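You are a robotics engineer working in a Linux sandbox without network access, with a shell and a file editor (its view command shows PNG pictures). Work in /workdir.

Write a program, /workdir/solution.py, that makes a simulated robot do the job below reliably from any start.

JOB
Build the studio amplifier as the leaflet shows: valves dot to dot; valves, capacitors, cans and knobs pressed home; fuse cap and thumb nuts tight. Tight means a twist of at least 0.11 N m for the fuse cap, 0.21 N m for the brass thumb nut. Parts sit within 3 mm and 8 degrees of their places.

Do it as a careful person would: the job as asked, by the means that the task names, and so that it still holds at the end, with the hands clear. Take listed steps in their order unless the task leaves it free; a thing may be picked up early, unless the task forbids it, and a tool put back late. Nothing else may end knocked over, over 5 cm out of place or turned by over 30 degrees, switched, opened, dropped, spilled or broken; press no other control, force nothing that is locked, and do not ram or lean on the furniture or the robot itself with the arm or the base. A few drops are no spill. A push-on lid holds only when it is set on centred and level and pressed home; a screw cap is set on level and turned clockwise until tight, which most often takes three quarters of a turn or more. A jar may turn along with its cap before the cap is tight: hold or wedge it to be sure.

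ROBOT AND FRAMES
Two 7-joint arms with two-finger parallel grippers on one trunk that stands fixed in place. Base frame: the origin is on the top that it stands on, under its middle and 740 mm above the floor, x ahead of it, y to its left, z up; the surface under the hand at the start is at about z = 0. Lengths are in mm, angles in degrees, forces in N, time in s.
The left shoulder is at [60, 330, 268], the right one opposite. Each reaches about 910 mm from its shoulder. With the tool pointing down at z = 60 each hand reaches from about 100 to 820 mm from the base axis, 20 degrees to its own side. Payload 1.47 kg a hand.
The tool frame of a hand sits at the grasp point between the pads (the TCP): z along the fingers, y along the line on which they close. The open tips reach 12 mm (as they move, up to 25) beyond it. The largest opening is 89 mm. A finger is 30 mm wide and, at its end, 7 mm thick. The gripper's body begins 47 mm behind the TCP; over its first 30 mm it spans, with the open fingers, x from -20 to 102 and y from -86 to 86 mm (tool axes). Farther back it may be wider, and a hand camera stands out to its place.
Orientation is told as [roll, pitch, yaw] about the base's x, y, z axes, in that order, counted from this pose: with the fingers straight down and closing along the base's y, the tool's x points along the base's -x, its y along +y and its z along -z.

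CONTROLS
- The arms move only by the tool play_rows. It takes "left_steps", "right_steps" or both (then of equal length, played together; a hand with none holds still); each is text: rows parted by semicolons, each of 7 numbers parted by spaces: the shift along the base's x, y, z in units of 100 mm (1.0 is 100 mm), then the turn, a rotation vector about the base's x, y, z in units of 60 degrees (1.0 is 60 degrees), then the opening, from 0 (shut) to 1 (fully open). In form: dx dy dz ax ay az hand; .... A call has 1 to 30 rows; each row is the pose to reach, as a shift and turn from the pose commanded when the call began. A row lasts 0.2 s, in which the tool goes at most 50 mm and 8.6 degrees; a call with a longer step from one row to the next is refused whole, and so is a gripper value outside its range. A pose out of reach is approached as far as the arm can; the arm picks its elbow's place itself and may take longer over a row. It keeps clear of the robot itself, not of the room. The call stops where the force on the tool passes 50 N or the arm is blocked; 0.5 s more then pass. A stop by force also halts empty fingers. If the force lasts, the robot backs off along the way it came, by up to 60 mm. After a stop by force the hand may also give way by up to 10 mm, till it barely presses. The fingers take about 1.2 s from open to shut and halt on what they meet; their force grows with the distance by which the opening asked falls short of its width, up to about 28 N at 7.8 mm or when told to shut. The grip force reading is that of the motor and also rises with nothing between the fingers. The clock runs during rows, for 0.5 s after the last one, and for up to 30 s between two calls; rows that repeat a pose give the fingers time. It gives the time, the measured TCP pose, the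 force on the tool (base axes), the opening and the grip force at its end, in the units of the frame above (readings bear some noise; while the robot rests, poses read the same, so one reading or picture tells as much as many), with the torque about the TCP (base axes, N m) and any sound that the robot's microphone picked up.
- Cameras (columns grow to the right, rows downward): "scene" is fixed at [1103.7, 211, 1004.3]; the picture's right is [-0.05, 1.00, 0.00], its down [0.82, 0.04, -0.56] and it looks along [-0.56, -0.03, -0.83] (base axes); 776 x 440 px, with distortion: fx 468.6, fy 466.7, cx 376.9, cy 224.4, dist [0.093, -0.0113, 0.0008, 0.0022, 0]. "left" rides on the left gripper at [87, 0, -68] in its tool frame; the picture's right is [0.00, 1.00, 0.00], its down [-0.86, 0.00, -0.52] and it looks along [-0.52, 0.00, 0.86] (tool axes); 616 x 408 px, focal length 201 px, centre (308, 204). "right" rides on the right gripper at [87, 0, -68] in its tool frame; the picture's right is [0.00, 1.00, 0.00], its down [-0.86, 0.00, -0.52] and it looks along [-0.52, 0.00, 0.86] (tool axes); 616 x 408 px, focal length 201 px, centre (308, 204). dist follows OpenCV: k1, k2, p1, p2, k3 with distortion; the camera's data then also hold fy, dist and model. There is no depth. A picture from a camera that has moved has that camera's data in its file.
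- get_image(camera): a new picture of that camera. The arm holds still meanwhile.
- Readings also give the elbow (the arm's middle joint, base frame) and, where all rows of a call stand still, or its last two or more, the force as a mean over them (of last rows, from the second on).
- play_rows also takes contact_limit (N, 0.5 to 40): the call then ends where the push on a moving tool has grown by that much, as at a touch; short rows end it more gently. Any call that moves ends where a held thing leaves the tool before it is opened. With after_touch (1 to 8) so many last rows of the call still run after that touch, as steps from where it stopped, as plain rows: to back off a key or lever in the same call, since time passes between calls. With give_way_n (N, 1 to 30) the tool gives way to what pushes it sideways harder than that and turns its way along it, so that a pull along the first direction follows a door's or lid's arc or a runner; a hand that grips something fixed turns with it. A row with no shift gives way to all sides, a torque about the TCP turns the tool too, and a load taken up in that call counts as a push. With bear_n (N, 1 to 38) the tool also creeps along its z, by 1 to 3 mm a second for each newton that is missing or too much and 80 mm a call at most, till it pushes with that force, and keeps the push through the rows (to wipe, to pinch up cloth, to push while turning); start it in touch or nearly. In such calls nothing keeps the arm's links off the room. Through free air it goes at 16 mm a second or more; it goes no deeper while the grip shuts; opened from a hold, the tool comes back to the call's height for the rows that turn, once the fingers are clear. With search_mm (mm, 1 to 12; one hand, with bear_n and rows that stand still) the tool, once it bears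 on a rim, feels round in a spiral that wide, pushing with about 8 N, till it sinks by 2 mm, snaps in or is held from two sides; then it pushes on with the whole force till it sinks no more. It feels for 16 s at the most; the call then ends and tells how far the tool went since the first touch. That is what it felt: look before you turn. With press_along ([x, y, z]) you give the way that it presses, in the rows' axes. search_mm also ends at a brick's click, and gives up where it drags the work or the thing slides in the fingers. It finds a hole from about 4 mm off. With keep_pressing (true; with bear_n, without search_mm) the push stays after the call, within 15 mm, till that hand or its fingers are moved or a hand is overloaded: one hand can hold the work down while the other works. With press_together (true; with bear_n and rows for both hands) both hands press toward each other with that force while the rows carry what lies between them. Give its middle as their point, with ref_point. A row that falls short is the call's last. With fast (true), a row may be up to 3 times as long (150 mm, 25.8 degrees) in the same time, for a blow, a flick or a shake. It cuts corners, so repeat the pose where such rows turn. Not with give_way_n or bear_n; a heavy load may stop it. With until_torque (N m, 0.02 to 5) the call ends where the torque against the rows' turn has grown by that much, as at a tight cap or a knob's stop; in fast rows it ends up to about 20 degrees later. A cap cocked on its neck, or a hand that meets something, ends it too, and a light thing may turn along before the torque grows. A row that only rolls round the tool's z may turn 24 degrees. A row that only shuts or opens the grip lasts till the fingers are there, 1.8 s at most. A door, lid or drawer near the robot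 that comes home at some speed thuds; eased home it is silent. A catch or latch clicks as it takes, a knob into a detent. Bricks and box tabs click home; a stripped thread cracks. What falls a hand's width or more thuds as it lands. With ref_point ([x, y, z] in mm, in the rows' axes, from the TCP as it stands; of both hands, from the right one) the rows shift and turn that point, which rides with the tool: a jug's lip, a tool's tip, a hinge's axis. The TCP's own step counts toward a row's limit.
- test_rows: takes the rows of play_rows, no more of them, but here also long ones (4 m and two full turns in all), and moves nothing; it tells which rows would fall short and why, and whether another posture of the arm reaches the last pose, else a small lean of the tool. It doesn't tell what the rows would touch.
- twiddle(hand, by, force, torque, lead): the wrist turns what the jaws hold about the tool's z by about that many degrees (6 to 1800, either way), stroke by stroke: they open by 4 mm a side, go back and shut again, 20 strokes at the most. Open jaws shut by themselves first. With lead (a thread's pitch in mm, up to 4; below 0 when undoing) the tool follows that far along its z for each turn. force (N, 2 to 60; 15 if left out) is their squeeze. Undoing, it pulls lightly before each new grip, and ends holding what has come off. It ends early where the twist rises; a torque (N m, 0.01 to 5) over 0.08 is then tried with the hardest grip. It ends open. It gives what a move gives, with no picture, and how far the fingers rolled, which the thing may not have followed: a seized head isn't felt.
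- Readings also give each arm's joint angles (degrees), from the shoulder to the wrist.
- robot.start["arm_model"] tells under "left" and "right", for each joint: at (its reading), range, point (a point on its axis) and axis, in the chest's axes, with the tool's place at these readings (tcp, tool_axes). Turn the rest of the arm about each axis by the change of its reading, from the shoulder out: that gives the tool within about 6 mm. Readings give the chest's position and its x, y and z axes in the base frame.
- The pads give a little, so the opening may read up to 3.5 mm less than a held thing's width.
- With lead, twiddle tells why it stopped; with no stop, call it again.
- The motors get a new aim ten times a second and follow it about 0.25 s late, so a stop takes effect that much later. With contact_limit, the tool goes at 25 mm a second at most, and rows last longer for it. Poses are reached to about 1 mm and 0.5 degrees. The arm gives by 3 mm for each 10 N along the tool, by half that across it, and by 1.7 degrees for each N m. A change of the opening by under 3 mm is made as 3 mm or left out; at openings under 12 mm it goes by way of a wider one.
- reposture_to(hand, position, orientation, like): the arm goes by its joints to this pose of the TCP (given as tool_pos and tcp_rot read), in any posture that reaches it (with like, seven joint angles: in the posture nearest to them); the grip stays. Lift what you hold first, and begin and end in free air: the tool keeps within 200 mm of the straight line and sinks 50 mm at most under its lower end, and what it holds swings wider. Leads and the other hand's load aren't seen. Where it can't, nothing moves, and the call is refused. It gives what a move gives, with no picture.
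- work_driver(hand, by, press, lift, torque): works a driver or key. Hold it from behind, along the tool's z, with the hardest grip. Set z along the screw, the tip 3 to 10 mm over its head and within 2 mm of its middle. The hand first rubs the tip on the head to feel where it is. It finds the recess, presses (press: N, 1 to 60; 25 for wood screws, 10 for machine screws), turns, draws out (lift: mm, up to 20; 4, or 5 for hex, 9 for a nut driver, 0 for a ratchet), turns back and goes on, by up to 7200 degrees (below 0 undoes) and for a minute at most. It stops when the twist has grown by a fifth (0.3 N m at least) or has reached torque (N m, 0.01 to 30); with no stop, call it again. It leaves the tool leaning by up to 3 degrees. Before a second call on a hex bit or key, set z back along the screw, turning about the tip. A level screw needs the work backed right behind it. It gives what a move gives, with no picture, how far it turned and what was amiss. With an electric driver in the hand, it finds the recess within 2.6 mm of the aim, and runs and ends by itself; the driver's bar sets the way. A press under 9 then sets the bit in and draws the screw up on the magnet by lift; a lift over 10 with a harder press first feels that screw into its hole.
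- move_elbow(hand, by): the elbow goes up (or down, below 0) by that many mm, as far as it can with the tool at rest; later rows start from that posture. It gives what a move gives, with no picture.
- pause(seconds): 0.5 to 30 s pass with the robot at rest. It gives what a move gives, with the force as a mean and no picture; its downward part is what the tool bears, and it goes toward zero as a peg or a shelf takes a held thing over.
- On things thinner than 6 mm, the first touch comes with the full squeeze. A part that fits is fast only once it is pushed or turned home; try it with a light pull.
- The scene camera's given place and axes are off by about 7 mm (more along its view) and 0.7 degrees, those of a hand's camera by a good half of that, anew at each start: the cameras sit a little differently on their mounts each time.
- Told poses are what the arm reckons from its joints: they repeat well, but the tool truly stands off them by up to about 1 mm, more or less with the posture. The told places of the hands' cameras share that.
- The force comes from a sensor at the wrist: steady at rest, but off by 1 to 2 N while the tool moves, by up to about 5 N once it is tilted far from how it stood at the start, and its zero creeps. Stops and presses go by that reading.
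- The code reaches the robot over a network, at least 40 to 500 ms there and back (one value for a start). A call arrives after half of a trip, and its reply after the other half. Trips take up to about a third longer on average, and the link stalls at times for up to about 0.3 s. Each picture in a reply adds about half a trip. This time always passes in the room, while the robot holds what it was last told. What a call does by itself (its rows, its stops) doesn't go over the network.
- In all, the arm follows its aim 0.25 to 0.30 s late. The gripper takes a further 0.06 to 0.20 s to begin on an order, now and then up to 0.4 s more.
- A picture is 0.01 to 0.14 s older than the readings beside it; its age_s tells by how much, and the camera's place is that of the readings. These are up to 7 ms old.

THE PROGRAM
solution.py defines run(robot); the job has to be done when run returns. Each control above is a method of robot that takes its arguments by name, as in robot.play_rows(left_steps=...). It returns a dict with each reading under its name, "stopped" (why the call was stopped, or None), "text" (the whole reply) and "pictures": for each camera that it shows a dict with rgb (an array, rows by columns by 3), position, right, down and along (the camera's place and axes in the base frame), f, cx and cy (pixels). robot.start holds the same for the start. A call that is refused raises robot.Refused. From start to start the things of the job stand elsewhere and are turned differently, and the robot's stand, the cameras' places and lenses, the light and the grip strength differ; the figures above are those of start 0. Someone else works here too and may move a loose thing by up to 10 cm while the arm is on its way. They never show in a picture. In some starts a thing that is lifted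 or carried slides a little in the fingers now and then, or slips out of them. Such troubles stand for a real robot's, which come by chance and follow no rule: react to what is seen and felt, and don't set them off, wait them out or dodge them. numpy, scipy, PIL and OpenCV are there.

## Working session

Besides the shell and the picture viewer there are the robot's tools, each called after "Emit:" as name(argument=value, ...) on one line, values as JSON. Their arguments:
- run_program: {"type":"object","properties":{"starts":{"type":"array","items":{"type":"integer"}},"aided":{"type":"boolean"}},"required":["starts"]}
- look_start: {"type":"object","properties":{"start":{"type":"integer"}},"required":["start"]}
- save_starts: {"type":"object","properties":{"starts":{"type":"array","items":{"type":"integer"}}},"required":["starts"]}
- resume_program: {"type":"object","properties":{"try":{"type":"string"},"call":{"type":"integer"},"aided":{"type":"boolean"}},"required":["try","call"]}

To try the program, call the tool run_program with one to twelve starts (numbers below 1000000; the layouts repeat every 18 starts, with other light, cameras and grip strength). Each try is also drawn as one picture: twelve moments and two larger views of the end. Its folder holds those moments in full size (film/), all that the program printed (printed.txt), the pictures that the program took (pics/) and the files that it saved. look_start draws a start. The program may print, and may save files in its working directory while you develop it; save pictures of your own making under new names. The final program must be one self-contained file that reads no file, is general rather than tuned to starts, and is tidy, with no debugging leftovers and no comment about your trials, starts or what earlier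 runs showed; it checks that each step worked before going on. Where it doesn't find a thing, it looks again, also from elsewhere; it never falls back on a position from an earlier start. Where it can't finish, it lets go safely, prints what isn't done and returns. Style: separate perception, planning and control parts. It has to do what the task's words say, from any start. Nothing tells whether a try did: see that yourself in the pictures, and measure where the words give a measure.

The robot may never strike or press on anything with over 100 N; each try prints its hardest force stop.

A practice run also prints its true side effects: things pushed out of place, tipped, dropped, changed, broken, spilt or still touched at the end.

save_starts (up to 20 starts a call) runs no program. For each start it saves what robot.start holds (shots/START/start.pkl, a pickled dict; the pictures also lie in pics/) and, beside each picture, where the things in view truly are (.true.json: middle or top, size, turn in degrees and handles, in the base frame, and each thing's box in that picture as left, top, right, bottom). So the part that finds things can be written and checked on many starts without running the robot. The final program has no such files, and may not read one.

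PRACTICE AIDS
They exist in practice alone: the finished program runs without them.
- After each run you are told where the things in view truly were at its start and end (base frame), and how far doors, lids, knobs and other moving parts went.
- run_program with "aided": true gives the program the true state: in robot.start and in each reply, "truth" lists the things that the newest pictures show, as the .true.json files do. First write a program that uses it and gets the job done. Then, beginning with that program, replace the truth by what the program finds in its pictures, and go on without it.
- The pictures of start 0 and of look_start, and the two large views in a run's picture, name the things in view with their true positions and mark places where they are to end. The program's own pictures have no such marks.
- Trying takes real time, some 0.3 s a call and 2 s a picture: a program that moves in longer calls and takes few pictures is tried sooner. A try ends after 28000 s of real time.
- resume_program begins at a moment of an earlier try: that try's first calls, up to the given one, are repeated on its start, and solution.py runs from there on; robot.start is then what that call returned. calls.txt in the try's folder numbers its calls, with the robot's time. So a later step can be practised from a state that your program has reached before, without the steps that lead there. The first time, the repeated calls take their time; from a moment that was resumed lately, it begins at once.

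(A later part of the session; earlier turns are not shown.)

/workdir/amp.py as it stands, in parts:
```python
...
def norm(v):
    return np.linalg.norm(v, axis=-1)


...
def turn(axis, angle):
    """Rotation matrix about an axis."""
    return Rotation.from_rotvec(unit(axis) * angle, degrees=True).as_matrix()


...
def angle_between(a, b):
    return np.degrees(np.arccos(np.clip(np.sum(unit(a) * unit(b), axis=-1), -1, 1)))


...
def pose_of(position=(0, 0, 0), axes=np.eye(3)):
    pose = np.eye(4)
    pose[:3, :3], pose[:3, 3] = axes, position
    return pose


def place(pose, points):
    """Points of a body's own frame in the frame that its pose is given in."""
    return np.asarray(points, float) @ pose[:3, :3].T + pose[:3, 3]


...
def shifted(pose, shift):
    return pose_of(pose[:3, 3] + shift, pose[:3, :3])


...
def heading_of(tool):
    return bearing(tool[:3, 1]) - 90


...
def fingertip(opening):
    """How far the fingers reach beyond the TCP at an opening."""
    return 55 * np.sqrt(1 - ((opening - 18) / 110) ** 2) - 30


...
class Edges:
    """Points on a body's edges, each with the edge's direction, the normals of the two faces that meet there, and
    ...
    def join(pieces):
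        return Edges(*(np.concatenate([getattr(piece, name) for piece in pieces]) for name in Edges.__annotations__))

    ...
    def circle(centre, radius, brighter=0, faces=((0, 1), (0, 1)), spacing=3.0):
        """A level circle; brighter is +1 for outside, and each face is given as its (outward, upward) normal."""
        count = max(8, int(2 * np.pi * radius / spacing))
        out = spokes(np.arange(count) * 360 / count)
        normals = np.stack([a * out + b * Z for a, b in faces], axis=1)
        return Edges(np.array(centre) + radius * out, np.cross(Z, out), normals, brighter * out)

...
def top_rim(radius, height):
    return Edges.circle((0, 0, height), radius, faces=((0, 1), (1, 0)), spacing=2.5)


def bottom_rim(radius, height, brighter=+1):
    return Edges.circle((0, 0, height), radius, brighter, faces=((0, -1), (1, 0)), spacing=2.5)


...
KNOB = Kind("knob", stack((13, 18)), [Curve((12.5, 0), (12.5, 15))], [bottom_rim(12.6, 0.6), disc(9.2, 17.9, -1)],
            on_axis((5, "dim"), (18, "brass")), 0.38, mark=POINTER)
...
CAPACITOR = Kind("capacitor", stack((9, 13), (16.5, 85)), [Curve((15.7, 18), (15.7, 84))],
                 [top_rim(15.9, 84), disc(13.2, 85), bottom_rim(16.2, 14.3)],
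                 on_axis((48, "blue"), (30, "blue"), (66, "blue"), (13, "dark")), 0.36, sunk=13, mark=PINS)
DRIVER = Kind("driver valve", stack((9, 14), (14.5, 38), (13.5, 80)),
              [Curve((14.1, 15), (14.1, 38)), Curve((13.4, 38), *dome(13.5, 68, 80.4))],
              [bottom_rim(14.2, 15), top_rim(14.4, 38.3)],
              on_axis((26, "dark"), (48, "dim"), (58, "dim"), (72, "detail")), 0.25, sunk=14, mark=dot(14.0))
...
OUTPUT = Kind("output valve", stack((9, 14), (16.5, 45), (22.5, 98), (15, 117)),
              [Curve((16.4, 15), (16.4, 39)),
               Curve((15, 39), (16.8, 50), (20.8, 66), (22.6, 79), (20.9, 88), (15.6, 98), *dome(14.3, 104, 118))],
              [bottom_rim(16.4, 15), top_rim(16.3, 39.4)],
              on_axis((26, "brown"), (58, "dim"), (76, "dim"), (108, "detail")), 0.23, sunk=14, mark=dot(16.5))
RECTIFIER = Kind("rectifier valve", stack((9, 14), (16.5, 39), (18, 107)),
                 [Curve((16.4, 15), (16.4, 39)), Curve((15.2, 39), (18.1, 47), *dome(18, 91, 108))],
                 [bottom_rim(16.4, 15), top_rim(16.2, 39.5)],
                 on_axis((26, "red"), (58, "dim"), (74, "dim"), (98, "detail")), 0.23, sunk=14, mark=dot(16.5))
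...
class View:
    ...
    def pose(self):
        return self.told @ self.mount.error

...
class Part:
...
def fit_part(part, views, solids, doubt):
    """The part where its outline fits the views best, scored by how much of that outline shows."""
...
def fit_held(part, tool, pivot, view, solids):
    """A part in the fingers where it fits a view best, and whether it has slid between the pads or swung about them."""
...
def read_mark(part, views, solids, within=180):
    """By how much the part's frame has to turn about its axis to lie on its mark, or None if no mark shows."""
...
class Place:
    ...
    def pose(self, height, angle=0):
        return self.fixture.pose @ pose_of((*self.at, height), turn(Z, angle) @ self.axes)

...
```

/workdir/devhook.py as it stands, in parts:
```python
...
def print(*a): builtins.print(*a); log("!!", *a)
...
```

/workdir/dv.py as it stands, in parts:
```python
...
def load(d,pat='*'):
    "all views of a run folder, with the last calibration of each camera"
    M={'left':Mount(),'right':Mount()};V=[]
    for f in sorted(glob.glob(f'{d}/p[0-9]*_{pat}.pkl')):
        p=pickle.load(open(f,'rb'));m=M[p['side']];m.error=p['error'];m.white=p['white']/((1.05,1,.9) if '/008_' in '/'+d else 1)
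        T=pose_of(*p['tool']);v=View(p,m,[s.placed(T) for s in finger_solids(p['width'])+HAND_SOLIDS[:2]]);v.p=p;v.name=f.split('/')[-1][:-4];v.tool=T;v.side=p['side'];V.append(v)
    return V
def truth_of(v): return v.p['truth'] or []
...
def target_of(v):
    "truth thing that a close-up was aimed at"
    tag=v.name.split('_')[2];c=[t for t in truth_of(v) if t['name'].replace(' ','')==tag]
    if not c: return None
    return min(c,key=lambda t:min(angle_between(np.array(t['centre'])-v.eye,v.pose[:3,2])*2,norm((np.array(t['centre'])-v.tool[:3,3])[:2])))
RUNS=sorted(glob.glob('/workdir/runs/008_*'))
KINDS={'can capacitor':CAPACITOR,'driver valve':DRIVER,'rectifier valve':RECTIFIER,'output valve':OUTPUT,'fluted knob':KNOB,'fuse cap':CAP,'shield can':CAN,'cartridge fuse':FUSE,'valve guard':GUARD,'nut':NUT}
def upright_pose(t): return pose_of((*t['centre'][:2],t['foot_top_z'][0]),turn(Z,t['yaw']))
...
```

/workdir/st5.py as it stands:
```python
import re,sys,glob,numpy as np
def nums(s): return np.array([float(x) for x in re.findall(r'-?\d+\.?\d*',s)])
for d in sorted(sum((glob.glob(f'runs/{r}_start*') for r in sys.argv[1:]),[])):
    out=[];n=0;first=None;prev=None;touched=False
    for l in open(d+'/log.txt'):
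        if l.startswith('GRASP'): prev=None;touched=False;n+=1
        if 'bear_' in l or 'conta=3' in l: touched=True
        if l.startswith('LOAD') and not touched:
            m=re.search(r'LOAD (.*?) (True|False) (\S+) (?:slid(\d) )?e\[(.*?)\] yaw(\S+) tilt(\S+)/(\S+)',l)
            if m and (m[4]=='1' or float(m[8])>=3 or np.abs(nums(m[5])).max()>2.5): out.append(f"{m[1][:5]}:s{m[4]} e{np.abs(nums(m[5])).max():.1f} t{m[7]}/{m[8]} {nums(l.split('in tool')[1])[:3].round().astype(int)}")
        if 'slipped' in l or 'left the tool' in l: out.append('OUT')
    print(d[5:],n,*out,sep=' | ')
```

```bash
cd /workdir; python3 st4.py 010 "valve$|capac" | cut -c1-200 | head -70;  python3 st5.py 009 010 2>&1 | cut -c1-260
```

```text
54 capa off(-0.7,-0.7) yaw2.6 t0.1/1 :49.2 8:48.6[+0.11] 13:48.5[+0.15] 18:48.4[+0.17] S10:41.5[+0.09]
54 capa off(-0.3,-0.3) yaw-2.0 t0.1/0 :48.8 8:44.9[-0.12] 13:43.1[-0.14] 18:38.1[-0.15]*
54 driv off(0.6,0.3) yaw-0.1 t0.1/1 :48.0 8:45.9 13:41.9[+0.05] 18:41.0[+0.05] 23:36.6*
54 driv off(0.9,-0.4) yaw-0.6 t0.2/1 :48.3 8:43.8 13:41.6 18:40.8 23:36.4*
54 rect off(-0.5,-0.4) yaw0.2 t0.2/0 :48.8 8:46.6 13:42.7 18:41.5 23:37.2*
54 outp off(0.3,0.5) yaw-0.7 t1.3/1 :53.2 8:50.0 13:50.0 18:49.9 S10:41.6 8:41.5 13:41.1 18:40.5 23:38.5 28:38.5[-0.16] 33:38.7[-0.17] 37:38.9[+0.08]
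54 outp off(0.6,-0.2) yaw0.4 t1.1/1 :47.8 8:46.1 13:42.0[+0.08] 18:41.1[+0.17] 23:36.4[+0.18]*
55 capa off(-0.2,-1.2) yaw0.6 t0.1/1 :48.8 8:45.1[+0.07] 13:43.2[+0.09] 18:38.9[+0.16]*
55 capa off(0.3,-1.0) yaw1.0 t0.3/0 :47.8 8:44.3[+0.10] 13:42.8[+0.12] 18:39.0[+0.16]*
55 driv off(0.3,-0.1) yaw1.3 t0.1/0 :48.2 8:47.8[+0.09] 13:43.0[+0.28] 18:41.8[+0.29] 23:40.2[+0.30] 28:36.3[+0.25]*
55 driv off(-0.2,-0.7) yaw-0.9 t0.4/1 :48.0 8:46.4[-0.07] 13:42.7[-0.15] 18:40.8[-0.21] 23:40.6[-0.34] 28:35.8[-0.26]*
55 rect off(-0.5,0.4) yaw2.4 t0.5/0 :48.3 8:48.3[+0.17] 13:48.2[+0.19] 18:48.0[+0.23] S10:42.9 8:42.8 13:42.6 18:42.4 23:41.7 28:41.3 33:36.1*
55 outp off(-0.6,-0.6) yaw1.0 t0.7/1 :48.3 8:47.7[+0.09] 13:47.4[+0.16] 18:42.8[+0.30] 23:42.7[+0.39] 28:42.3[+0.43] 33:35.5[+0.43]*
55 outp off(-0.1,-0.5) yaw2.2 t0.4/0 :48.5 8:48.4[+0.12] 13:46.9[+0.13] 18:45.6[+0.20] 23:41.9[+0.36] 28:41.8[+0.48] 33:34.8[+0.43]*
56 capa off(-1.1,-0.7) yaw-0.1 t0.2/1 :47.2 8:44.0[+0.05] 13:42.7[+0.10] 18:40.1[+0.09] 23:37.5[+0.09]*
56 capa off(-1.0,-1.2) yaw-3.0 t0.2/1 :49.1 8:48.7[-0.07] 13:48.4[-0.14] 18:48.3[-0.21] S10:43.7[-0.27]
56 capa off(-0.5,0.0) yaw2.1 t0.4/1 :48.6 8:46.6[+0.07] 13:44.3[+0.16] 18:42.0[+0.22] 23:37.5[+0.24]*
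56 driv off(0.5,-0.6) yaw0.6 t0.3/1 :46.9 8:45.3[+0.07] 13:41.0[+0.07] 18:39.7 23:35.4*
56 driv off(-0.3,0.0) yaw-0.2 t0.1/0 :47.7 8:45.8 13:41.6 18:40.8 23:36.1*
56 rect off(-0.7,0.2) yaw-0.2 t0.5/1 :48.2 8:45.8 13:41.7 18:40.9 23:40.1[-0.20] 28:39.9 33:39.6[-0.34] 37:39.6
56 rect off(0.8,0.2) yaw0.2 t0.3/1 :47.3 8:45.0 13:40.8 18:39.7 23:35.3*
56 outp off(-1.6,-2.6) yaw2.2 t1.1/1 :47.4 8:47.7 13:47.7 18:47.6 S10:46.8
56 outp off(-1.8,-3.4) yaw-1.5 t0.8/2 :47.0 8:47.0 13:47.0 18:46.9 S10:44.5[-0.07]
56 outp off(-1.2,-2.5) yaw3.2 t2.0/3 :46.2 8:46.2[+0.08] 13:46.0[+0.12] 18:46.0[+0.23] S10:45.4[+0.13]
56 outp off(-0.1,-3.5) yaw2.8 t0.3/2 :46.7 8:46.6 13:46.6 18:46.6 S10:41.2
56 outp off(-0.4,0.9) yaw0.6 t0.4/3 :50.1 8:50.3 13:50.3 18:50.2 S10:43.2[+0.07] 8:43.1[+0.07] 13:43.0[+0.10] 18:42.4[+0.11] 23:42.3[+0.09] 28:42.0[+0.19] 33:41.7[+0.07] 37:39.5[+0.08]
56 outp off(-0.8,-2.2) yaw0.2 t3.8/1 :48.1 8:45.8 13:42.8[+0.06] 18:42.4[+0.05] 23:41.6[+0.17] 28:40.5[+0.07] 33:35.8[+0.12]*
56 outp off(-0.5,-0.4) yaw3.2 t0.3/0 :49.6 8:49.6[+0.11] 13:49.5[+0.24] 18:49.3[+0.20] S10:45.6[+0.68]
56 outp off(-1.1,-1.8) yaw1.0 t3.4/7 :50.5 8:50.5 13:50.5 18:50.6 S10:42.5 8:42.4 13:42.4 18:41.7 23:40.7 28:36.2*
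57 capa off(-0.2,-1.0) yaw2.1 t0.2/0 :49.2 8:48.7[+0.08] 13:48.2[+0.12] 18:48.1[+0.18] S10:45.7[+0.08]
57 capa off(-0.9,-0.8) yaw-3.2 t2.2/2 :48.6 8:48.6[-0.10] 13:48.1[-0.19] 18:48.1[-0.20] S10:46.8[-0.12]
57 capa off(-0.3,-0.6) yaw2.8 t0.5/0 :48.8 8:48.7[+0.12] 13:48.6[+0.18] 18:48.6[+0.21] S10:48.1[+0.12]
57 capa off(-0.9,-0.9) yaw0.9 t0.2/0 :48.9 8:48.7[-0.13] 13:48.7[-0.18] 18:48.7[-0.20] S10:48.5[-0.16]
57 capa off(-0.6,-0.5) yaw3.5 t0.2/0 :49.0 8:49.0[+0.07] 13:49.0[+0.11] 18:49.0[+0.15] S10:48.1[+0.09]
57 capa off(-1.3,-1.2) yaw0.1 t0.1/1 :48.6 8:44.6 13:43.1 18:38.0*
57 capa off(-0.3,-0.8) yaw7.0 t0.4/0 :49.1 8:48.9[+0.13] 13:48.6[+0.14] 18:48.4[+0.22] S10:43.5[+0.09] 8:43.3[+0.13] 13:43.0[+0.19] 18:41.3[+0.18] 23:36.8[+0.18]*
57 driv off(0.3,-0.7) yaw0.5 t0.1/0 :48.5 8:44.5 13:41.7[+0.05] 18:40.9 23:36.7*
57 driv off(-0.2,-0.8) yaw1.1 t0.1/1 :48.5 8:48.3[+0.14] 13:47.6[+0.16] 18:46.9[+0.40] S10:41.9
57 rect off(-0.7,-0.8) yaw0.8 t1.1/0 :46.8 8:46.7[+0.19] 13:46.7[+0.16] 18:46.6[+0.24] S10:40.3 8:40.3 13:39.8 18:39.7[+0.14] 23:39.7[-0.14] 28:39.6[+0.24] 33:39.6[-0.08] 37:39.6[+0.13]
57 rect off(-1.1,-1.3) yaw-0.7 t5.6/2 :50.7 8:50.7 13:50.7 18:50.7 S10:41.4[+0.40]
57 outp off(0.1,-0.4) yaw0.6 t0.5/0 :48.0 8:47.3[+0.10] 13:42.4[+0.22] 18:42.4[+0.33] 23:41.2[+0.31] 28:40.2[+0.40] 33:34.9[+0.42]*
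57 outp off(0.3,-0.6) yaw-0.8 t1.0/1 :49.4 8:47.7[-0.08] 13:43.9[-0.15] 18:42.1[-0.22] 23:41.4[-0.30] 28:36.8[-0.21]*
58 capa off(-0.7,-2.0) yaw2.0 t0.2/1 :48.8 8:46.7[+0.07] 13:43.4[+0.16] 18:41.6[+0.20] 23:38.1[+0.20]*
58 capa off(-0.4,-0.7) yaw2.1 t0.1/1 :47.9 8:44.5[+0.16] 13:43.3[+0.20] 18:42.0[+0.27] 23:37.6[+0.20]*
58 driv off(-0.1,-0.9) yaw0.3 t0.1/1 :46.8 8:45.1[+0.09] 13:40.8[+0.17] 18:39.5[+0.26] 23:35.2[+0.27]*
58 driv off(-0.6,-0.5) yaw-0.5 t0.1/0 :48.4 8:46.1 13:42.5[-0.10] 18:41.3[-0.17] 23:36.6[-0.24]*
59 capa off(0.0,-0.7) yaw2.1 t0.3/1 :48.7 8:44.9[+0.14] 13:44.8[+0.23] 18:44.2[+0.26] 23:38.1[+0.27]*
59 capa off(0.3,-0.3) yaw1.5 t0.3/0 :48.2 8:45.0[+0.11] 13:43.9[+0.14] 18:38.8[+0.14]*
59 driv off(-0.8,0.0) yaw1.4 t0.1/0 :48.3 8:46.5[+0.08] 13:42.2[+0.14] 18:40.9[+0.21] 23:36.5[+0.24]*
59 driv off(-0.7,-0.6) yaw1.2 t0.3/0 :48.6 8:47.7[+0.11] 13:43.1[+0.22] 18:41.6[+0.24] 23:36.8[+0.25]*
59 rect off(-0.2,0.0) yaw-0.7 t0.3/1 :48.4 8:46.4[-0.07] 13:43.2[-0.22] 18:41.6[-0.26] 23:37.0[-0.29]*
59 outp off(-0.5,-1.1) yaw0.0 t0.3/0 :48.1 8:45.7[+0.05] 13:41.9[+0.06] 18:40.7[+0.07] 23:36.7[+0.11]*
59 outp off(-0.2,-0.4) yaw0.6 t0.7/1 :48.4 8:45.9[+0.06] 13:42.0[+0.10] 18:40.8[+0.18] 23:36.3[+0.08]*
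60 capa off(0.3,-0.4) yaw1.9 t0.2/0 :48.9 8:48.4[+0.08] 13:48.3[+0.10] 18:42.7[+0.21] 23:37.6[+0.25]*
60 capa off(0.1,-0.4) yaw1.7 t0.2/1 :49.1 8:44.7[+0.08] 13:42.9[+0.12] 18:38.5[+0.17]*
60 driv off(0.1,-0.8) yaw-0.2 t0.1/1 :47.3 8:45.2 13:41.9 18:40.6 23:36.1*
60 driv off(-0.1,-0.4) yaw-0.3 t0.3/1 :48.3 8:45.4 13:42.3[-0.16] 18:40.8[-0.11] 23:36.3[-0.13]*
60 rect off(-0.2,0.3) yaw38.0 t0.2/0 :50.8 8:50.8 13:50.7 18:50.8 S10:50.8
60 rect off(0.4,0.1) yaw39.0 t0.2/1 :50.1 8:50.1 13:50.1 18:50.0 S10:50.2
60 rect off(-0.9,-0.1) yaw39.0 t0.2/0 :50.7 8:50.7 13:50.7 18:50.7 S10:50.7
60 rect off(-0.8,-0.2) yaw39.7 t0.4/1 :50.2 8:50.2 13:50.1 18:50.1[+0.06] S10:50.1
60 rect off(-0.5,-0.2) yaw40.0 t0.5/0 :57.6 8:57.5 13:57.6 18:57.6 S10:56.8 8:56.9 13:56.9 18:56.8 23:56.9 28:56.8 33:56.9 37:56.9
60 rect off(0.9,-0.6) yaw39.1 t0.1/0 :50.4 8:50.4 13:50.4 18:50.3 S10:50.2
60 rect off(1.6,0.5) yaw40.0 t0.1/1 :49.9 8:49.8 13:49.8 18:49.7 S10:49.5
60 rect off(0.0,0.2) yaw40.9 t0.5/1 :52.3 8:51.6 13:50.5 18:50.4[+0.06] S10:50.5
60 rect off(0.3,0.0) yaw40.9 t0.3/1 :50.7 8:50.6 13:50.6 18:50.6 S10:50.8
60 rect off(1.5,-0.6) yaw40.8 t0.1/1 :50.4 8:50.2 13:50.2 18:50.1 S10:50.1
60 rect off(1.6,-0.4) yaw40.8 t0.8/2 :49.6 8:49.6 13:49.6 18:49.4 S10:49.7
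60 rect off(1.2,-0.5) yaw40.9 t5.0/5 :50.2 8:50.2 13:50.2 18:50.2 S10:49.8
60 rect off(0.8,-0.1) yaw40.9 t2.7/4 :52.3 8:50.4 13:49.3[+0.12] 18:49.2 S10:49.4
009_start36 | 14
009_start37 | 10
009_start38 | 13
009_start39 | 5
009_start40 | 5 | OUT | OUT
009_start45 | 10
009_start46 | 5
009_start47 | 7
009_start48 | 9
009_start49 | 1
009_start50 | 8 | outpu:sNone e18.6 t9.7/6 [-5 -1 88] | outpu:sNone e1.6 t4.2/7 [10  0 82] | outpu:sNone e1.4 t0.5/3 [ 9  0 82] | OUT | OUT
009_start52 | 17 | OUT | OUT | OUT
010_start54 | 22
010_start55 | 23
010_start56 | 26 | capac:s1 e1.0 t0.8/2 [ 3  1 81] | outpu:s1 e3.3 t1.1/1 [-2  0 86] | outpu:s0 e2.2 t0.5/3 [-1  0 84] | outpu:s0 e2.0 t0.4/3 [ 0  0 84] | outpu:s1 e1.2 t3.8/1 [ 1 -2 83] | valve:s1 e1.5 t0.3/0 [-1  0 36] | valve:s1 e0.8 t0.0/0 [ 0  0 38] | val
010_start57 | 20 | capac:s0 e1.0 t2.2/3 [ 4  0 77] | recti:s1 e1.5 t5.6/2 [ 1  0 79]
010_start58 | 23
010_start59 | 21 | fuse:s1 e5.7 t11.7/1 [ 9 -1 46]
010_start60 | 17 | knob:s0 e2.8 t0.6/0 [-1  0 29]
010_start61 | 19
010_start62 | 21 | capac:s1 e0.4 t0.3/0 [-1  0 80]
010_start63 | 12 | OUT | OUT | OUT | OUT | OUT | OUT | OUT
010_start64 | 8 | OUT | OUT | OUT | OUT
010_start65 | 6 | OUT | OUT | OUT | OUT
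```

```bash
cd /workdir; for r in 009_start40 009_start50 009_start52 010_start56; do echo "== $r"; grep -B4 -A0 "slipped" runs/$r/log.txt | cut -c1-230; done; grep -n -i "side effect" -A8 runs/010_start6[345]/printed.txt | head -40; ls runs/010_start63 | head -5; ls runs/010_start63 | tail -8
```

```text
== 009_start40
!! Setback: the fuse cap does not come tight.
RECOVER
  #380 t597 l play9  p[544.8 184.3 234.5] h-53.9 l0.6 F[ 0.5 -0.6  0.5] T[0.08, 0.08, 0.01] w0.0 foot201.6 ['heard: thud', 'stopped in row 9: the held thing left the tool']
  #381 t598 l play1  p[544.9 184.4 234.6] h-53.9 l0.6 F[ 0.8 -0.2 -0.3] T[0.03, 0.11, 0.0] w0.0 foot201.7
!! Setback: the fuse cap slipped out of the fingers.
== 009_start50
  #747 t1965 r play1  p[ 305.8 -116.1  113.7] h-214.2 l62.0 F[-0.5  0.1 -0.5] T[0.0, -0.01, 0.02] w39.3 foot25.9
  #748 t1967 r play8 conta=3 p[ 306.  -116.7  109.4] h-214.3 l62.0 F[-0.6  0.5  0.5] T[-0.05, -0.01, -0.03] w39.3 foot21.6 ['stopped in row 4: CONTACT']
  #749 t1978 r play3 bear_=8,searc=3 p[ 302.6 -118.8  108.2] h-213.9 l62.6 F[-0.1  0.7  0. ] T[-0.05, 0.0, -0.08] w0.0 foot20.7 ['the right tool went since the first touch: [-3.2, -2.5, -1.1]', 'stopped in row 3: the held thing le
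  #750 t1980 r play1  p[ 302.5 -118.9  108. ] h-214.0 l62.5 F[-0.2  0.5 -0.1] T[-0.04, -0.02, -0.04] w0.0 foot20.5
!! Setback: the output valve slipped out of the fingers.
== 009_start52
  #228 t475 l play1  p[731.4 320.9  49.7] h-217.7 l0.2 F[ 0.3 -0.2  0.3] T[-0.01, 0.06, 0.0] w27.9
  #229 t478 l play6  p[731.5 321.1 134.7] h-217.7 l0.2 F[ 0.3  0.3 -0.2] T[-0.03, 0.05, 0.0] w27.9 foot105.0
  #230 t480 l play14 fast p[702.1 302.6 293. ] h-217.7 l0.3 F[0.2 0.1 0.1] T[-0.02, 0.03, 0.0] w0.0 foot263.3 q[  7  39  -8  52   5  90 -37] ['heard: thud', 'stopped in row 6: the held thing left the tool']
  #231 t481 l play1  p[702.1 302.6 292.9] h-217.7 l0.2 F[ 0.3 -0.1  0.1] T[0.01, 0.04, 0.01] w0.0 foot263.2
!! Setback: the thumb nut slipped out of the fingers.
--
  #1421 t2952 l play1  p[351.  195.3 201.7] h-57.5 l0.2 F[ 0.4 -0.1  0.5] T[0.02, 0.02, 0.07] w36.8
  #1422 t2953 l play1  p[350.9 196.4 201.8] h-57.1 l0.4 F[ 0.5 -0.2  0.3] T[0.04, 0.05, 0.08] w36.8
  #1423 t2955 l play1  p[350.6 196.1 203. ] h-57.1 l0.4 F[-0.7 -1.1  1.4] T[0.05, 0.09, 0.08] w27.9
  #1424 t2960 l play19 bear_=4,until=0.32 p[351.1 196.2 206.6] h-209.2 l0.5 F[-3.4 -3.   3.9] T[-0.08, 0.21, 0.09] w14.5 foot176.9
!! Setback: the thumb nut slipped out of the fingers.
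== 010_start56
  #939 t1602 l play4 fast p[507.1 199.5 292.6] h-261.6 l0.1 F[-0.1  0.2 -2.8] T[-0.02, -0.02, 0.01] w56.1 foot265.6 q[ 23  -3  -6 109   0  73 -65]
  pic p218_l_highvalveguard.pkl call940
  #941 t1604 l play5 fast p[476.2 244.5 238.3] h-191.6 l0.1 F[-0.4 -0.1 -1.1] T[0.03, -0.06, 0.0] w42.0 foot211.3 q[ 17  -9  -5 125  -1  64   1] ['heard: thud', 'stopped in row 5: the held thing left the tool']
  #942 t1604 l play1  p[476.3 244.6 238.5] h-191.6 l0.1 F[-0.4  0.  -1.4] T[0.01, -0.06, 0.0] w0.0 foot211.5
!! Setback: the valve guard slipped out of the fingers.
calls.txt
film
film.png
log.txt
p001_l_survey.pkl
p389_r_examineknob.pkl
p390_l_examinefusecap.pkl
p391_l_examinefusecap.pkl
p392_l_examinefusecap.pkl
pics
printed.txt
solution.py
start.pkl
```

```bash
cd /workdir; python3 st4.py 010 "knob|can" | cut -c1-150 | head -50; grep -E "^(STEP rect|EXAMINE rect|CONFIRM rect|LOAD rect|GRASP rect)|pic.*rectif" runs/010_start60/log.txt | head -12 | cut -c1-170
```

```text
54 knob off(-0.6,-0.6) yaw-1.2 t0.6/1 :64.1 8:55.1 13:53.7 18:52.7*
54 knob off(0.1,0.2) yaw0.8 t0.2/1 :54.4 8:54.2 13:54.1 18:52.9*
54 knob off(-2.1,-0.2) yaw-2.8 t0.1/1 :64.7 8:56.9 13:53.2 18:52.4*
54 shie off(-0.7,-0.5) yaw0.2 t0.4/0 :67.0
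54 shie off(-0.7,-0.5) yaw0.2 t0.4/0 :51.7 8:51.5 13:51.3 18:50.4*
54 shie off(-0.3,-0.1) yaw-0.3 t0.8/1 :66.5
54 shie off(-0.3,-0.1) yaw-0.3 t0.8/1 :52.0 8:51.8 13:51.6 18:50.3*
55 knob off(-0.1,-0.4) yaw-0.7 t0.8/0 :54.3 8:53.5 13:53.3 18:52.3*
55 knob off(0.5,-0.1) yaw2.1 t0.3/1 :53.5 8:53.3 13:53.1 18:52.3*
55 knob off(0.7,-0.6) yaw1.6 t0.2/0 :64.0 8:63.8 13:56.4 18:52.3*
55 shie off(-0.1,-0.4) yaw0.0 t0.2/0 :66.1
55 shie off(-0.1,-0.4) yaw0.0 t0.2/0 :51.5 8:51.1 13:50.8 18:49.5*
55 shie off(-0.8,0.1) yaw-0.2 t0.4/0 :66.6
55 shie off(-0.8,0.1) yaw-0.2 t0.4/0 :51.3 8:51.1 13:51.0 18:49.8*
56 knob off(-1.0,-0.7) yaw1.5 t0.1/2 :54.4 8:53.9 13:54.0 18:53.1*
56 knob off(-0.8,0.1) yaw1.3 t0.6/1 :54.7 8:54.4 13:54.0 18:53.0*
56 knob off(-1.5,-0.7) yaw-0.6 t0.4/1 :64.4 8:64.6 13:55.2 18:53.0*
56 shie off(-0.3,0.2) yaw0.1 t0.4/0 :67.0
56 shie off(-0.3,0.2) yaw0.1 t0.4/0 :51.8 8:51.5 13:51.3 18:51.3 23:50.2*
56 shie off(-0.3,0.0) yaw-0.2 t0.2/0 :66.5
56 shie off(-0.3,0.0) yaw-0.2 t0.2/0 :51.8 8:51.7 13:51.7 18:51.5 23:50.7*
57 knob off(-0.1,-0.3) yaw0.9 t0.5/1 :64.5 8:64.4 13:64.0 18:53.2*
57 knob off(-1.0,-0.9) yaw1.6 t0.8/0 :64.7 8:64.6 13:64.6 18:53.7 23:52.4*
57 knob off(0.2,0.0) yaw1.2 t0.4/0 :64.5 8:64.1 13:63.9 18:54.2 23:52.4*
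57 shie off(1.2,-0.7) yaw-0.4 t0.0/0 :67.3
57 shie off(1.2,-0.7) yaw-0.4 t0.0/0 :51.3 8:51.1 13:51.0 18:50.8 23:48.6[-0.07]*
57 shie off(0.5,-0.3) yaw0.7 t0.5/0 :66.8
57 shie off(0.5,-0.3) yaw0.7 t0.5/0 :51.7 8:51.4 13:51.2 18:50.0[+0.05]*
58 knob off(-0.1,-1.8) yaw-1.1 t0.1/1 :64.1 8:64.0 13:54.7 18:52.2[+0.05]*
58 knob off(-1.0,-0.2) yaw-1.6 t0.1/1 :64.5 8:64.1 13:54.0 18:52.8*
58 knob off(-2.0,-2.0) yaw0.6 t0.5/0 :65.8 8:65.8 13:65.8 18:65.8 S10:54.0 8:53.8 13:53.6 18:52.8*
58 shie off(1.3,-0.5) yaw-0.4 t0.2/0 :66.6
58 shie off(1.3,-0.5) yaw-0.4 t0.2/0 :51.7 8:51.6 13:51.5 18:51.4 23:50.3*
58 shie off(0.0,-0.2) yaw0.6 t0.1/0 :66.1
58 shie off(0.0,-0.2) yaw0.6 t0.1/0 :51.4 8:51.2 13:51.1 18:50.8 23:49.2[+0.06]*
59 knob off(0.1,0.5) yaw0.7 t0.1/1 :54.4 8:54.2 13:54.0 18:53.0*
59 knob off(-0.1,0.2) yaw-1.0 t0.1/1 :54.4 8:54.2 13:54.1 18:53.4*
59 knob off(-0.8,-1.5) yaw1.0 t0.4/1 :64.2 8:59.1 13:53.4 18:52.4[+0.05]*
59 shie off(-0.5,-0.3) yaw0.1 t0.4/0 :67.2
59 shie off(-0.5,-0.3) yaw0.1 t0.4/0 :51.9 8:51.7 13:51.5 18:50.5*
59 shie off(0.1,0.4) yaw-0.2 t0.3/0 :66.4
59 shie off(0.1,0.4) yaw-0.2 t0.3/0 :52.1 8:51.7 13:51.7 18:51.1 23:49.6[-0.06]*
60 knob off(-1.3,-0.7) yaw-0.6 t0.3/1 :64.5 8:59.3 13:53.9 18:52.8*
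60 knob off(-1.4,-0.8) yaw0.3 t0.4/1 :64.8 8:59.1 13:53.7 18:53.1*
60 knob off(-0.7,-1.0) yaw0.5 t0.5/1 :64.5 8:64.5 13:54.7 18:52.8*
60 shie off(0.3,-0.6) yaw0.2 t0.2/0 :67.0
60 shie off(0.3,-0.6) yaw0.2 t0.2/0 :52.3 8:52.1 13:52.0 18:51.0*
60 shie off(0.2,0.3) yaw-0.4 t0.3/0 :66.6
60 shie off(0.2,0.3) yaw-0.4 t0.3/0 :51.9 8:51.7 13:51.6 18:51.0 23:49.1[+0.05]*
61 knob off(-0.3,-0.6) yaw2.6 t0.6/1 :60.0 8:53.9 13:53.7 18:53.1*
STEP rectifier valve (-62, 0) cpu35
  pic p073_r_examinerectifiervalve.pkl call389
  pic p074_r_examinerectifiervalve.pkl call393
EXAMINE rectifier valve True 0.55 e[-1.4 -0.7 -0.1] yaw-141.7 tilt0.0/0 mark None
GRASP rectifier valve right spin-210 pitch0 cost5.4 open50 socket
  pic p075_r_overrectifiervalve.pkl call395
CONFIRM rectifier valve True 0.53 e[-0.6 -0.1 -0.1] yaw-141.7 tilt0.0/0 mark None
  pic p076_r_highrectifiervalve.pkl call403
LOAD rectifier valve True 0.43 slid0 e[-0.5 -0.4  0.8] yaw-141.4 tilt0.2/0 mark None in tool [ 0.1  0.6 81.6] [  0.   -0.1 -57. ]
  pic p077_r_hoverrectifiervalve.pkl call405
LOAD rectifier valve True 0.41 slid0 e[-0.8 -1.1  0.8] yaw-142.0 tilt0.2/0 mark None in tool [ 0.   0.7 81.8] [ -0.1  -0.2 -57. ]
  pic p078_r_hoverrectifiervalve.pkl call414
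```

```bash
cd /workdir; export OMP_NUM_THREADS=1 OPENBLAS_NUM_THREADS=1; cat > t.py <<'E'
from dv import *
for d in sorted(glob.glob('runs/010_start5*')+glob.glob('runs/010_start6[012]')):
    out=[];pre=None
    V=load(d,'*knob')
    for v in V:
        tr=[t for t in truth_of(v) if t['name']=='fluted knob']
        if not tr: continue
        t=min(tr,key=lambda t:norm((np.array(t['centre'])-v.tool[:3,3])[:2]))
        rel=(heading_of(v.tool)-t['yaw'])%45-22.5
        if 'over' in v.name: out.append(f"| pre{rel:+.1f}")
        elif 'high' in v.name or 'hover' in v.name: out.append(f"{rel:+.1f}")
    print(d[-2:],*out)
E
python3 t.py; grep -h "^CONFIRM knob" runs/010_start5[4567]/log.txt | cut -c1-100; grep -h "^POINTER" runs/010_start5[4567]/log.txt
```

```text
54 | pre-0.1 | pre-5.9 | pre+0.0 | pre-7.4 -6.1 -6.4 | pre-6.5 | pre+0.0 +2.1 | pre+1.6 | pre-0.5 +5.2 +5.3 | pre+5.2
55 | pre+0.3 | pre-2.1 -5.4 -5.1 | pre-5.6 | pre-0.1 | pre+3.1 | pre-4.6 | pre+0.0 | pre+3.2 +1.5 | pre+1.2 | pre+1.4 +1.1 | pre+1.1
56 | pre+0.0 | pre+0.1 -3.3 -3.7 | pre-1.1 | pre-0.2 | pre+0.1 -3.5 | pre-3.9 | pre+0.0 | pre-0.1 +0.0 | pre+0.0
57 | pre-0.5 -2.9 | pre-3.4 | pre-0.0 -0.9 | pre-0.4 | pre-0.1 -0.3 | pre-0.3
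58 | pre+0.3 | pre+3.8 -1.4 | pre-1.4 | pre-0.1 | pre+4.2 | pre-6.3 -7.4 | pre-7.5 | pre-0.5 | pre-0.5 +1.7 | pre+1.7
59 | pre+0.3 +1.9 | pre+2.4 | pre-0.2 +0.5 | pre+0.5 | pre+0.3 +0.3 | pre+0.6
60 | pre-0.7 -1.2 | pre-1.7 | pre-0.5 -3.1 | pre-3.2 | pre-0.8 +1.7 | pre+1.2
61 | pre-0.1 -1.3 | pre-1.4 | pre+0.3 -2.5 | pre-2.3 | pre+0.2 +1.8 | pre+1.3
62 | pre-0.1 | pre-0.6 +0.2 | pre-0.3 | pre+0.2 | pre-2.3 -3.2 -3.2 | pre-3.2 | pre+0.0 | pre-1.2 | pre-0.4 -0.7 | pre-0.6
CONFIRM knob True 0.62 e[-0.1  1.1  0. ] yaw-5.9 tilt0.0/0 mark -6.0
CONFIRM knob True 0.63 e[-0.2  0.6  0. ] yaw-6.6 tilt0.0/0 mark -0.6
CONFIRM knob True 0.60 e[ 0.1  0.6 -0. ] yaw-7.8 tilt0.0/0 mark -7.9
CONFIRM knob True 0.61 e[-0.1  0.4 -0. ] yaw-6.3 tilt0.0/0 mark 1.5
CONFIRM knob True 0.69 e[0.5 1.2 0. ] yaw1.6 tilt0.0/0 mark 1.5
CONFIRM knob True 0.63 e[0.4 0.9 0. ] yaw4.6 tilt0.0/0 mark 5.3
CONFIRM knob True 0.58 e[-0.9  0.3 -0. ] yaw-2.0 tilt0.0/0 mark 178.0
CONFIRM knob True 0.61 e[-0.4 -0.5 -0. ] yaw-5.4 tilt0.0/0 mark -3.4
CONFIRM knob True 0.68 e[0.  0.8 0. ] yaw3.1 tilt0.0/0 mark -176.9
CONFIRM knob True 0.64 e[-0.5 -0.3  0. ] yaw-4.7 tilt0.0/0 mark -7.9
CONFIRM knob True 0.67 e[-0.6 -0.4  0. ] yaw-5.0 tilt0.0/0 mark -0.2
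CONFIRM knob True 0.69 e[-0.3  0.7  0. ] yaw3.2 tilt0.0/0 mark -176.8
CONFIRM knob True 0.68 e[-0.3  0.5  0. ] yaw1.9 tilt0.0/0 mark -1.3
CONFIRM knob True 0.62 e[-0.2 -0.2  0. ] yaw1.8 tilt0.0/0 mark 0.6
CONFIRM knob True 0.76 e[-0.5 -1.5  0. ] yaw0.3 tilt0.0/0 mark -179.5
CONFIRM knob True 0.71 e[-0.3 -1.9  0. ] yaw-3.9 tilt0.0/0 mark -4.2
CONFIRM knob True 0.69 e[ 0.3 -1.9  0. ] yaw0.2 tilt0.0/0 mark -179.6
CONFIRM knob True 0.73 e[ 0.2 -2.1  0. ] yaw-4.7 tilt0.0/0 mark -4.9
CONFIRM knob True 0.73 e[ 0.7 -2.1  0. ] yaw-0.2 tilt0.0/0 mark 180.0
CONFIRM knob True 0.75 e[ 0.9 -2.3  0. ] yaw0.6 tilt0.0/0 mark 0.9
CONFIRM knob True 0.64 e[ 0.7 -0.3  0. ] yaw-5.3 tilt0.0/0 mark -5.0
CONFIRM knob True 0.69 e[ 0.5 -0.5  0. ] yaw-3.9 tilt0.0/0 mark -3.7
CONFIRM knob True 0.70 e[ 1.4 -0.7  0. ] yaw-0.4 tilt0.0/0 mark -0.1
POINTER -0.6 e[ 0.4  0.7 -0. ] yaw0.9 tilt0.0/0
POINTER 1.8 e[ 0.3  0.9 -0. ] yaw1.0 tilt0.0/0
POINTER 3.3 e[-0.4 -0.1 -0. ] yaw-6.0 tilt0.0/0
POINTER -0.5 e[-0.2 -0.5 -0. ] yaw0.8 tilt0.0/0
POINTER -0.7 e[-0.1  0.4 -0. ] yaw2.0 tilt0.0/0
POINTER -0.7 e[-0.   0.1 -0. ] yaw2.0 tilt0.0/0
POINTER -0.2 e[-0.5 -1.1 -0. ] yaw1.9 tilt0.0/0
POINTER -1.8 e[-0.5 -1.7 -0. ] yaw2.8 tilt0.0/0
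POINTER 0.4 e[-1.5 -2.8 -0. ] yaw0.8 tilt0.0/0
POINTER -1.6 e[ 0.7 -0.6 -0. ] yaw3.6 tilt0.0/0
POINTER -0.4 e[ 0.9 -1.3 -0. ] yaw1.5 tilt0.0/0
POINTER -0.2 e[ 0.7 -1.1 -0. ] yaw0.8 tilt0.0/0
```

```bash
cd /workdir; export OMP_NUM_THREADS=1 OPENBLAS_NUM_THREADS=1; ls runs/008_start19 | sed 's/p[0-9]*_//' | sort | uniq -c; cat > t.py <<'E'
from dv import *
for d in RUNS:
    V=load(d,'*knob')
    groups={}
    for v in V:
        t=target_of(v)
        if t: groups.setdefault(tuple(np.round(t['centre'][:2])),[t,[]])[1].append(v)
    for t,vs in groups.values():
        p=fit_part(Part(KNOB,upright_pose(t)),vs,[],3)
        print(d[-2:],len(vs),read_mark(p,vs,[]),[read_mark(p,[v],[]) for v in vs])
E
python3 t.py 2>&1 | sed 's/np.float64//g' | cut -c1-150 | awk '{gsub(/(\.[0-9])[0-9]+/,"&"); print}' | sed -E 's/(\.[0-9])[0-9]+/\1/g'
```

```text
      1 calls.txt
      1 film
      1 film.png
      5 l_cal.pkl
      2 l_cartridgefuse.pkl
      2 l_flutedknob.pkl
      2 l_fusecap.pkl
      2 l_shieldcan.pkl
      1 l_start.pkl
      4 l_survey.pkl
      2 l_valveguard.pkl
      1 log.txt
      1 pics
      1 printed.txt
      5 r_cal.pkl
      4 r_cancapacitor.pkl
      4 r_drivervalve.pkl
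      4 r_outputvalve.pkl
      1 r_start.pkl
      5 r_survey.pkl
      1 solution.py
      1 start.pkl
19 2 -0.8 [(-0.0), (-1.9)]
21 2 1.8 [(4.0), (1.2)]
22 2 -1.0 [(1.0), (-2.5)]
23 2 -2.4 [(-1.8), (-2.8)]
25 2 -0.0 [(1.3), (-1.6)]
25 2 -1.5 [(-0.1), (-2.9)]
28 2 -4.8 [(-5.7), (-4.3)]
29 2 -0.1 [(-0.1), (0.0)]
29 2 -0.7 [(-2.0), (-0.1)]
30 2 -1.4 [(-1.0), (-1.9)]
31 2 1.6 [(2.2), (1.2)]
33 2 0.5 [(1.6), (-0.3)]
33 2 -0.5 [(-0.7), (-0.2)]
34 2 -1.0 [(-1.6), (-0.6)]
35 2 -0.2 [(-0.1), (-0.4)]
```

```bash
cd /workdir; export OMP_NUM_THREADS=1 OPENBLAS_NUM_THREADS=1; cat > ev_held.py <<'E'
from dv import *
import amp
rng=np.random.default_rng(1)
CASES=[]
for d in sorted(glob.glob('runs/010_start5*')+glob.glob('runs/010_start6[012]')+glob.glob('runs/009_*')):
    for pat in('high*valve','hover*valve','high*capacitor','hover*capacitor'):
        for v in load(d,pat)[:7]:
            if not v.p.get('load'): continue
            nm,P=v.p['load'];K={k.name:k for k in KINDS.values()}[nm]
            tr=[t for t in truth_of(v) if KINDS.get(t['name']) is K]
            if not tr: continue
            t=min(tr,key=lambda t:norm(np.array(t['centre'])-place(P,K.height/2*Z)))
            if t['tilt']>1 or angle_between(v.tool[:3,2],-Z)>3: continue
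            T=pose_of(np.array(t['centre'])-K.height/2*Z,turn(Z,t['yaw']))
            CASES.append((d[-2:],K,v,T,rng.normal(size=3)))
def evaluate(K,label=''):
    E=[];S=[];sl=0
    for d,k,v,T,r in CASES:
        if k is not K: continue
        x,y,z=v.tool[:3,:3].T
        P=shifted(T,1.2*r[0]*x+0.8*r[2]*z)
        pads=place(v.tool,(fingertip(v.p['width'])-8)*Z)
        seen,slid=fit_held(Part(K,P),v.tool,pads,v,[])
        e=(place(seen.pose,K.height/2*Z)-place(T,K.height/2*Z))@v.tool[:3,:3];f=(seen.pose[:3,3]-T[:3,3])@v.tool[:3,:3]
        E.append(np.r_[e,f[0]]);S.append(seen.score);sl+=slid
    E=np.array(E);print(f'{K.name[:6]} {label:14} n{len(E)} slid{sl} mean',E.mean(0),'sd',E.std(0),'max',abs(E).max(0),f'score {np.mean(S):.2f} min {np.min(S):.2f}')
def ring(r,z,b=0): return Edges.circle((0,0,z),r,b,spacing=2.5)
def band(r,z,b=0): return Edges.circle((0,0,z),r,b,faces=((1,0),(1,0)),spacing=2.5)
if __name__=='__main__':
    new={DRIVER:dict(bottom=bottom_rim(13.8,13.8),neck=band(12.8,41.2),top=top_rim(14.8,38.8),getter=ring(11.8,75),mica=ring(9.8,69.5)),
         RECTIFIER:dict(bottom=bottom_rim(16,13),neck=band(15.5,41),top=top_rim(17.2,38.2),getter=ring(15.5,101),mica=ring(12,90.8)),
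         OUTPUT:dict(bottom=bottom_rim(16.5,14.5),neck=band(15,42.5),top=top_rim(17.2,38.8),getter=ring(12.8,111.8),mica=ring(12,97.8))}
    evaluate(CAPACITOR)
    for K,n in new.items():
        old=list(K.rims);evaluate(K,'old')
        for names in(['bottom','top'],['bottom','top','neck'],['bottom','top','mica'],['bottom','top','getter'],list(n)):
            K.rims=[n[a] for a in names];evaluate(K,'+'.join(a[0] for a in names))
        K.rims=old+[n['neck'],n['getter'],n['mica']];evaluate(K,'old+n+g+m')
E
time python3 ev_held.py
```

```text
capaci                n53 slid1 mean [ 0.4   0.24 -0.75  0.15] sd [0.64 0.59 0.36 0.77] max [1.63 1.82 1.45 1.68] score 0.65 min 0.50
driver old            n49 slid3 mean [-0.58  0.13  0.29  0.19] sd [1.74 0.71 1.47 0.79] max [7.3  1.47 6.21 2.1 ] score 0.47 min 0.37
driver b+t            n49 slid7 mean [-1.12  0.12  0.75 -0.27] sd [2.15 0.7  1.9  0.98] max [7.48 1.44 5.97 3.45] score 0.45 min 0.35
driver b+t+n          n49 slid2 mean [-0.31  0.11  0.07 -0.27] sd [0.92 0.7  1.   0.99] max [4.41 1.46 3.88 4.15] score 0.45 min 0.38
driver b+t+m          n49 slid1 mean [-0.38  0.14 -0.01 -0.23] sd [0.92 0.72 0.89 0.92] max [5.16 1.45 4.5  3.96] score 0.41 min 0.34
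driver b+t+g          n49 slid3 mean [-0.68  0.09  0.38 -0.43] sd [1.57 0.68 1.39 0.88] max [7.19 1.54 5.36 3.64] score 0.42 min 0.34
driver b+n+t+g+m      n49 slid1 mean [-0.22  0.11 -0.08 -0.23] sd [0.62 0.72 0.63 0.77] max [1.7  1.52 1.52 1.94] score 0.42 min 0.34
driver old+n+g+m      n49 slid1 mean [-0.08  0.12 -0.1   0.04] sd [0.62 0.75 0.57 0.75] max [1.56 1.56 1.53 2.21] score 0.44 min 0.36
rectif old            n38 slid1 mean [-0.05  0.22 -0.3  -0.06] sd [0.72 0.39 0.52 0.94] max [1.92 0.81 1.65 2.5 ] score 0.39 min 0.29
rectif b+t            n38 slid0 mean [-0.14  0.22 -0.35 -0.4 ] sd [0.59 0.41 0.4  0.82] max [1.52 0.81 1.23 2.13] score 0.40 min 0.27
rectif b+t+n          n38 slid1 mean [-0.11  0.24 -0.28 -0.51] sd [0.58 0.42 0.53 1.02] max [1.45 0.85 1.39 3.89] score 0.43 min 0.34
rectif b+t+m          n38 slid0 mean [-0.2   0.23 -0.31 -0.37] sd [0.61 0.42 0.34 0.79] max [1.22 0.87 1.23 2.18] score 0.38 min 0.25
rectif b+t+g          n38 slid0 mean [-0.12  0.22 -0.37 -0.42] sd [0.61 0.43 0.31 0.8 ] max [1.61 0.87 1.2  2.14] score 0.40 min 0.32
rectif b+n+t+g+m      n38 slid0 mean [-0.15  0.24 -0.32 -0.38] sd [0.62 0.45 0.33 0.79] max [1.53 0.96 1.25 2.18] score 0.41 min 0.32
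rectif old+n+g+m      n38 slid0 mean [-0.04  0.24 -0.34 -0.1 ] sd [0.61 0.45 0.33 0.8 ] max [1.39 0.98 1.37 1.78] score 0.39 min 0.30
output old            n35 slid0 mean [ 0.19  0.22 -0.04  0.33] sd [0.7  0.52 0.67 0.82] max [1.74 1.04 1.91 2.26] score 0.39 min 0.31
output b+t            n35 slid0 mean [0.02 0.26 0.1  0.08] sd [0.64 0.61 0.72 0.81] max [1.07 1.16 1.84 1.83] score 0.40 min 0.33
output b+t+n          n35 slid0 mean [-0.06  0.26  0.13  0.05] sd [0.61 0.61 0.72 0.82] max [1.38 1.11 1.96 1.85] score 0.43 min 0.35
output b+t+m          n35 slid0 mean [ 0.01  0.31 -0.11  0.32] sd [0.62 0.65 0.43 0.68] max [1.36 1.24 0.95 1.84] score 0.41 min 0.32
output b+t+g          n35 slid0 mean [ 0.13  0.31 -0.14  0.22] sd [0.66 0.65 0.6  0.72] max [1.56 1.27 1.89 1.66] score 0.42 min 0.34
output b+n+t+g+m      n35 slid0 mean [ 0.13  0.34 -0.23  0.25] sd [0.61 0.7  0.34 0.67] max [1.42 1.29 0.86 1.62] score 0.44 min 0.35
output old+n+g+m      n35 slid0 mean [ 0.22  0.3  -0.31  0.33] sd [0.63 0.63 0.37 0.74] max [1.72 1.14 0.93 2.14] score 0.44 min 0.33
real	0m18.036s
user	0m17.228s
sys	0m0.700s
```

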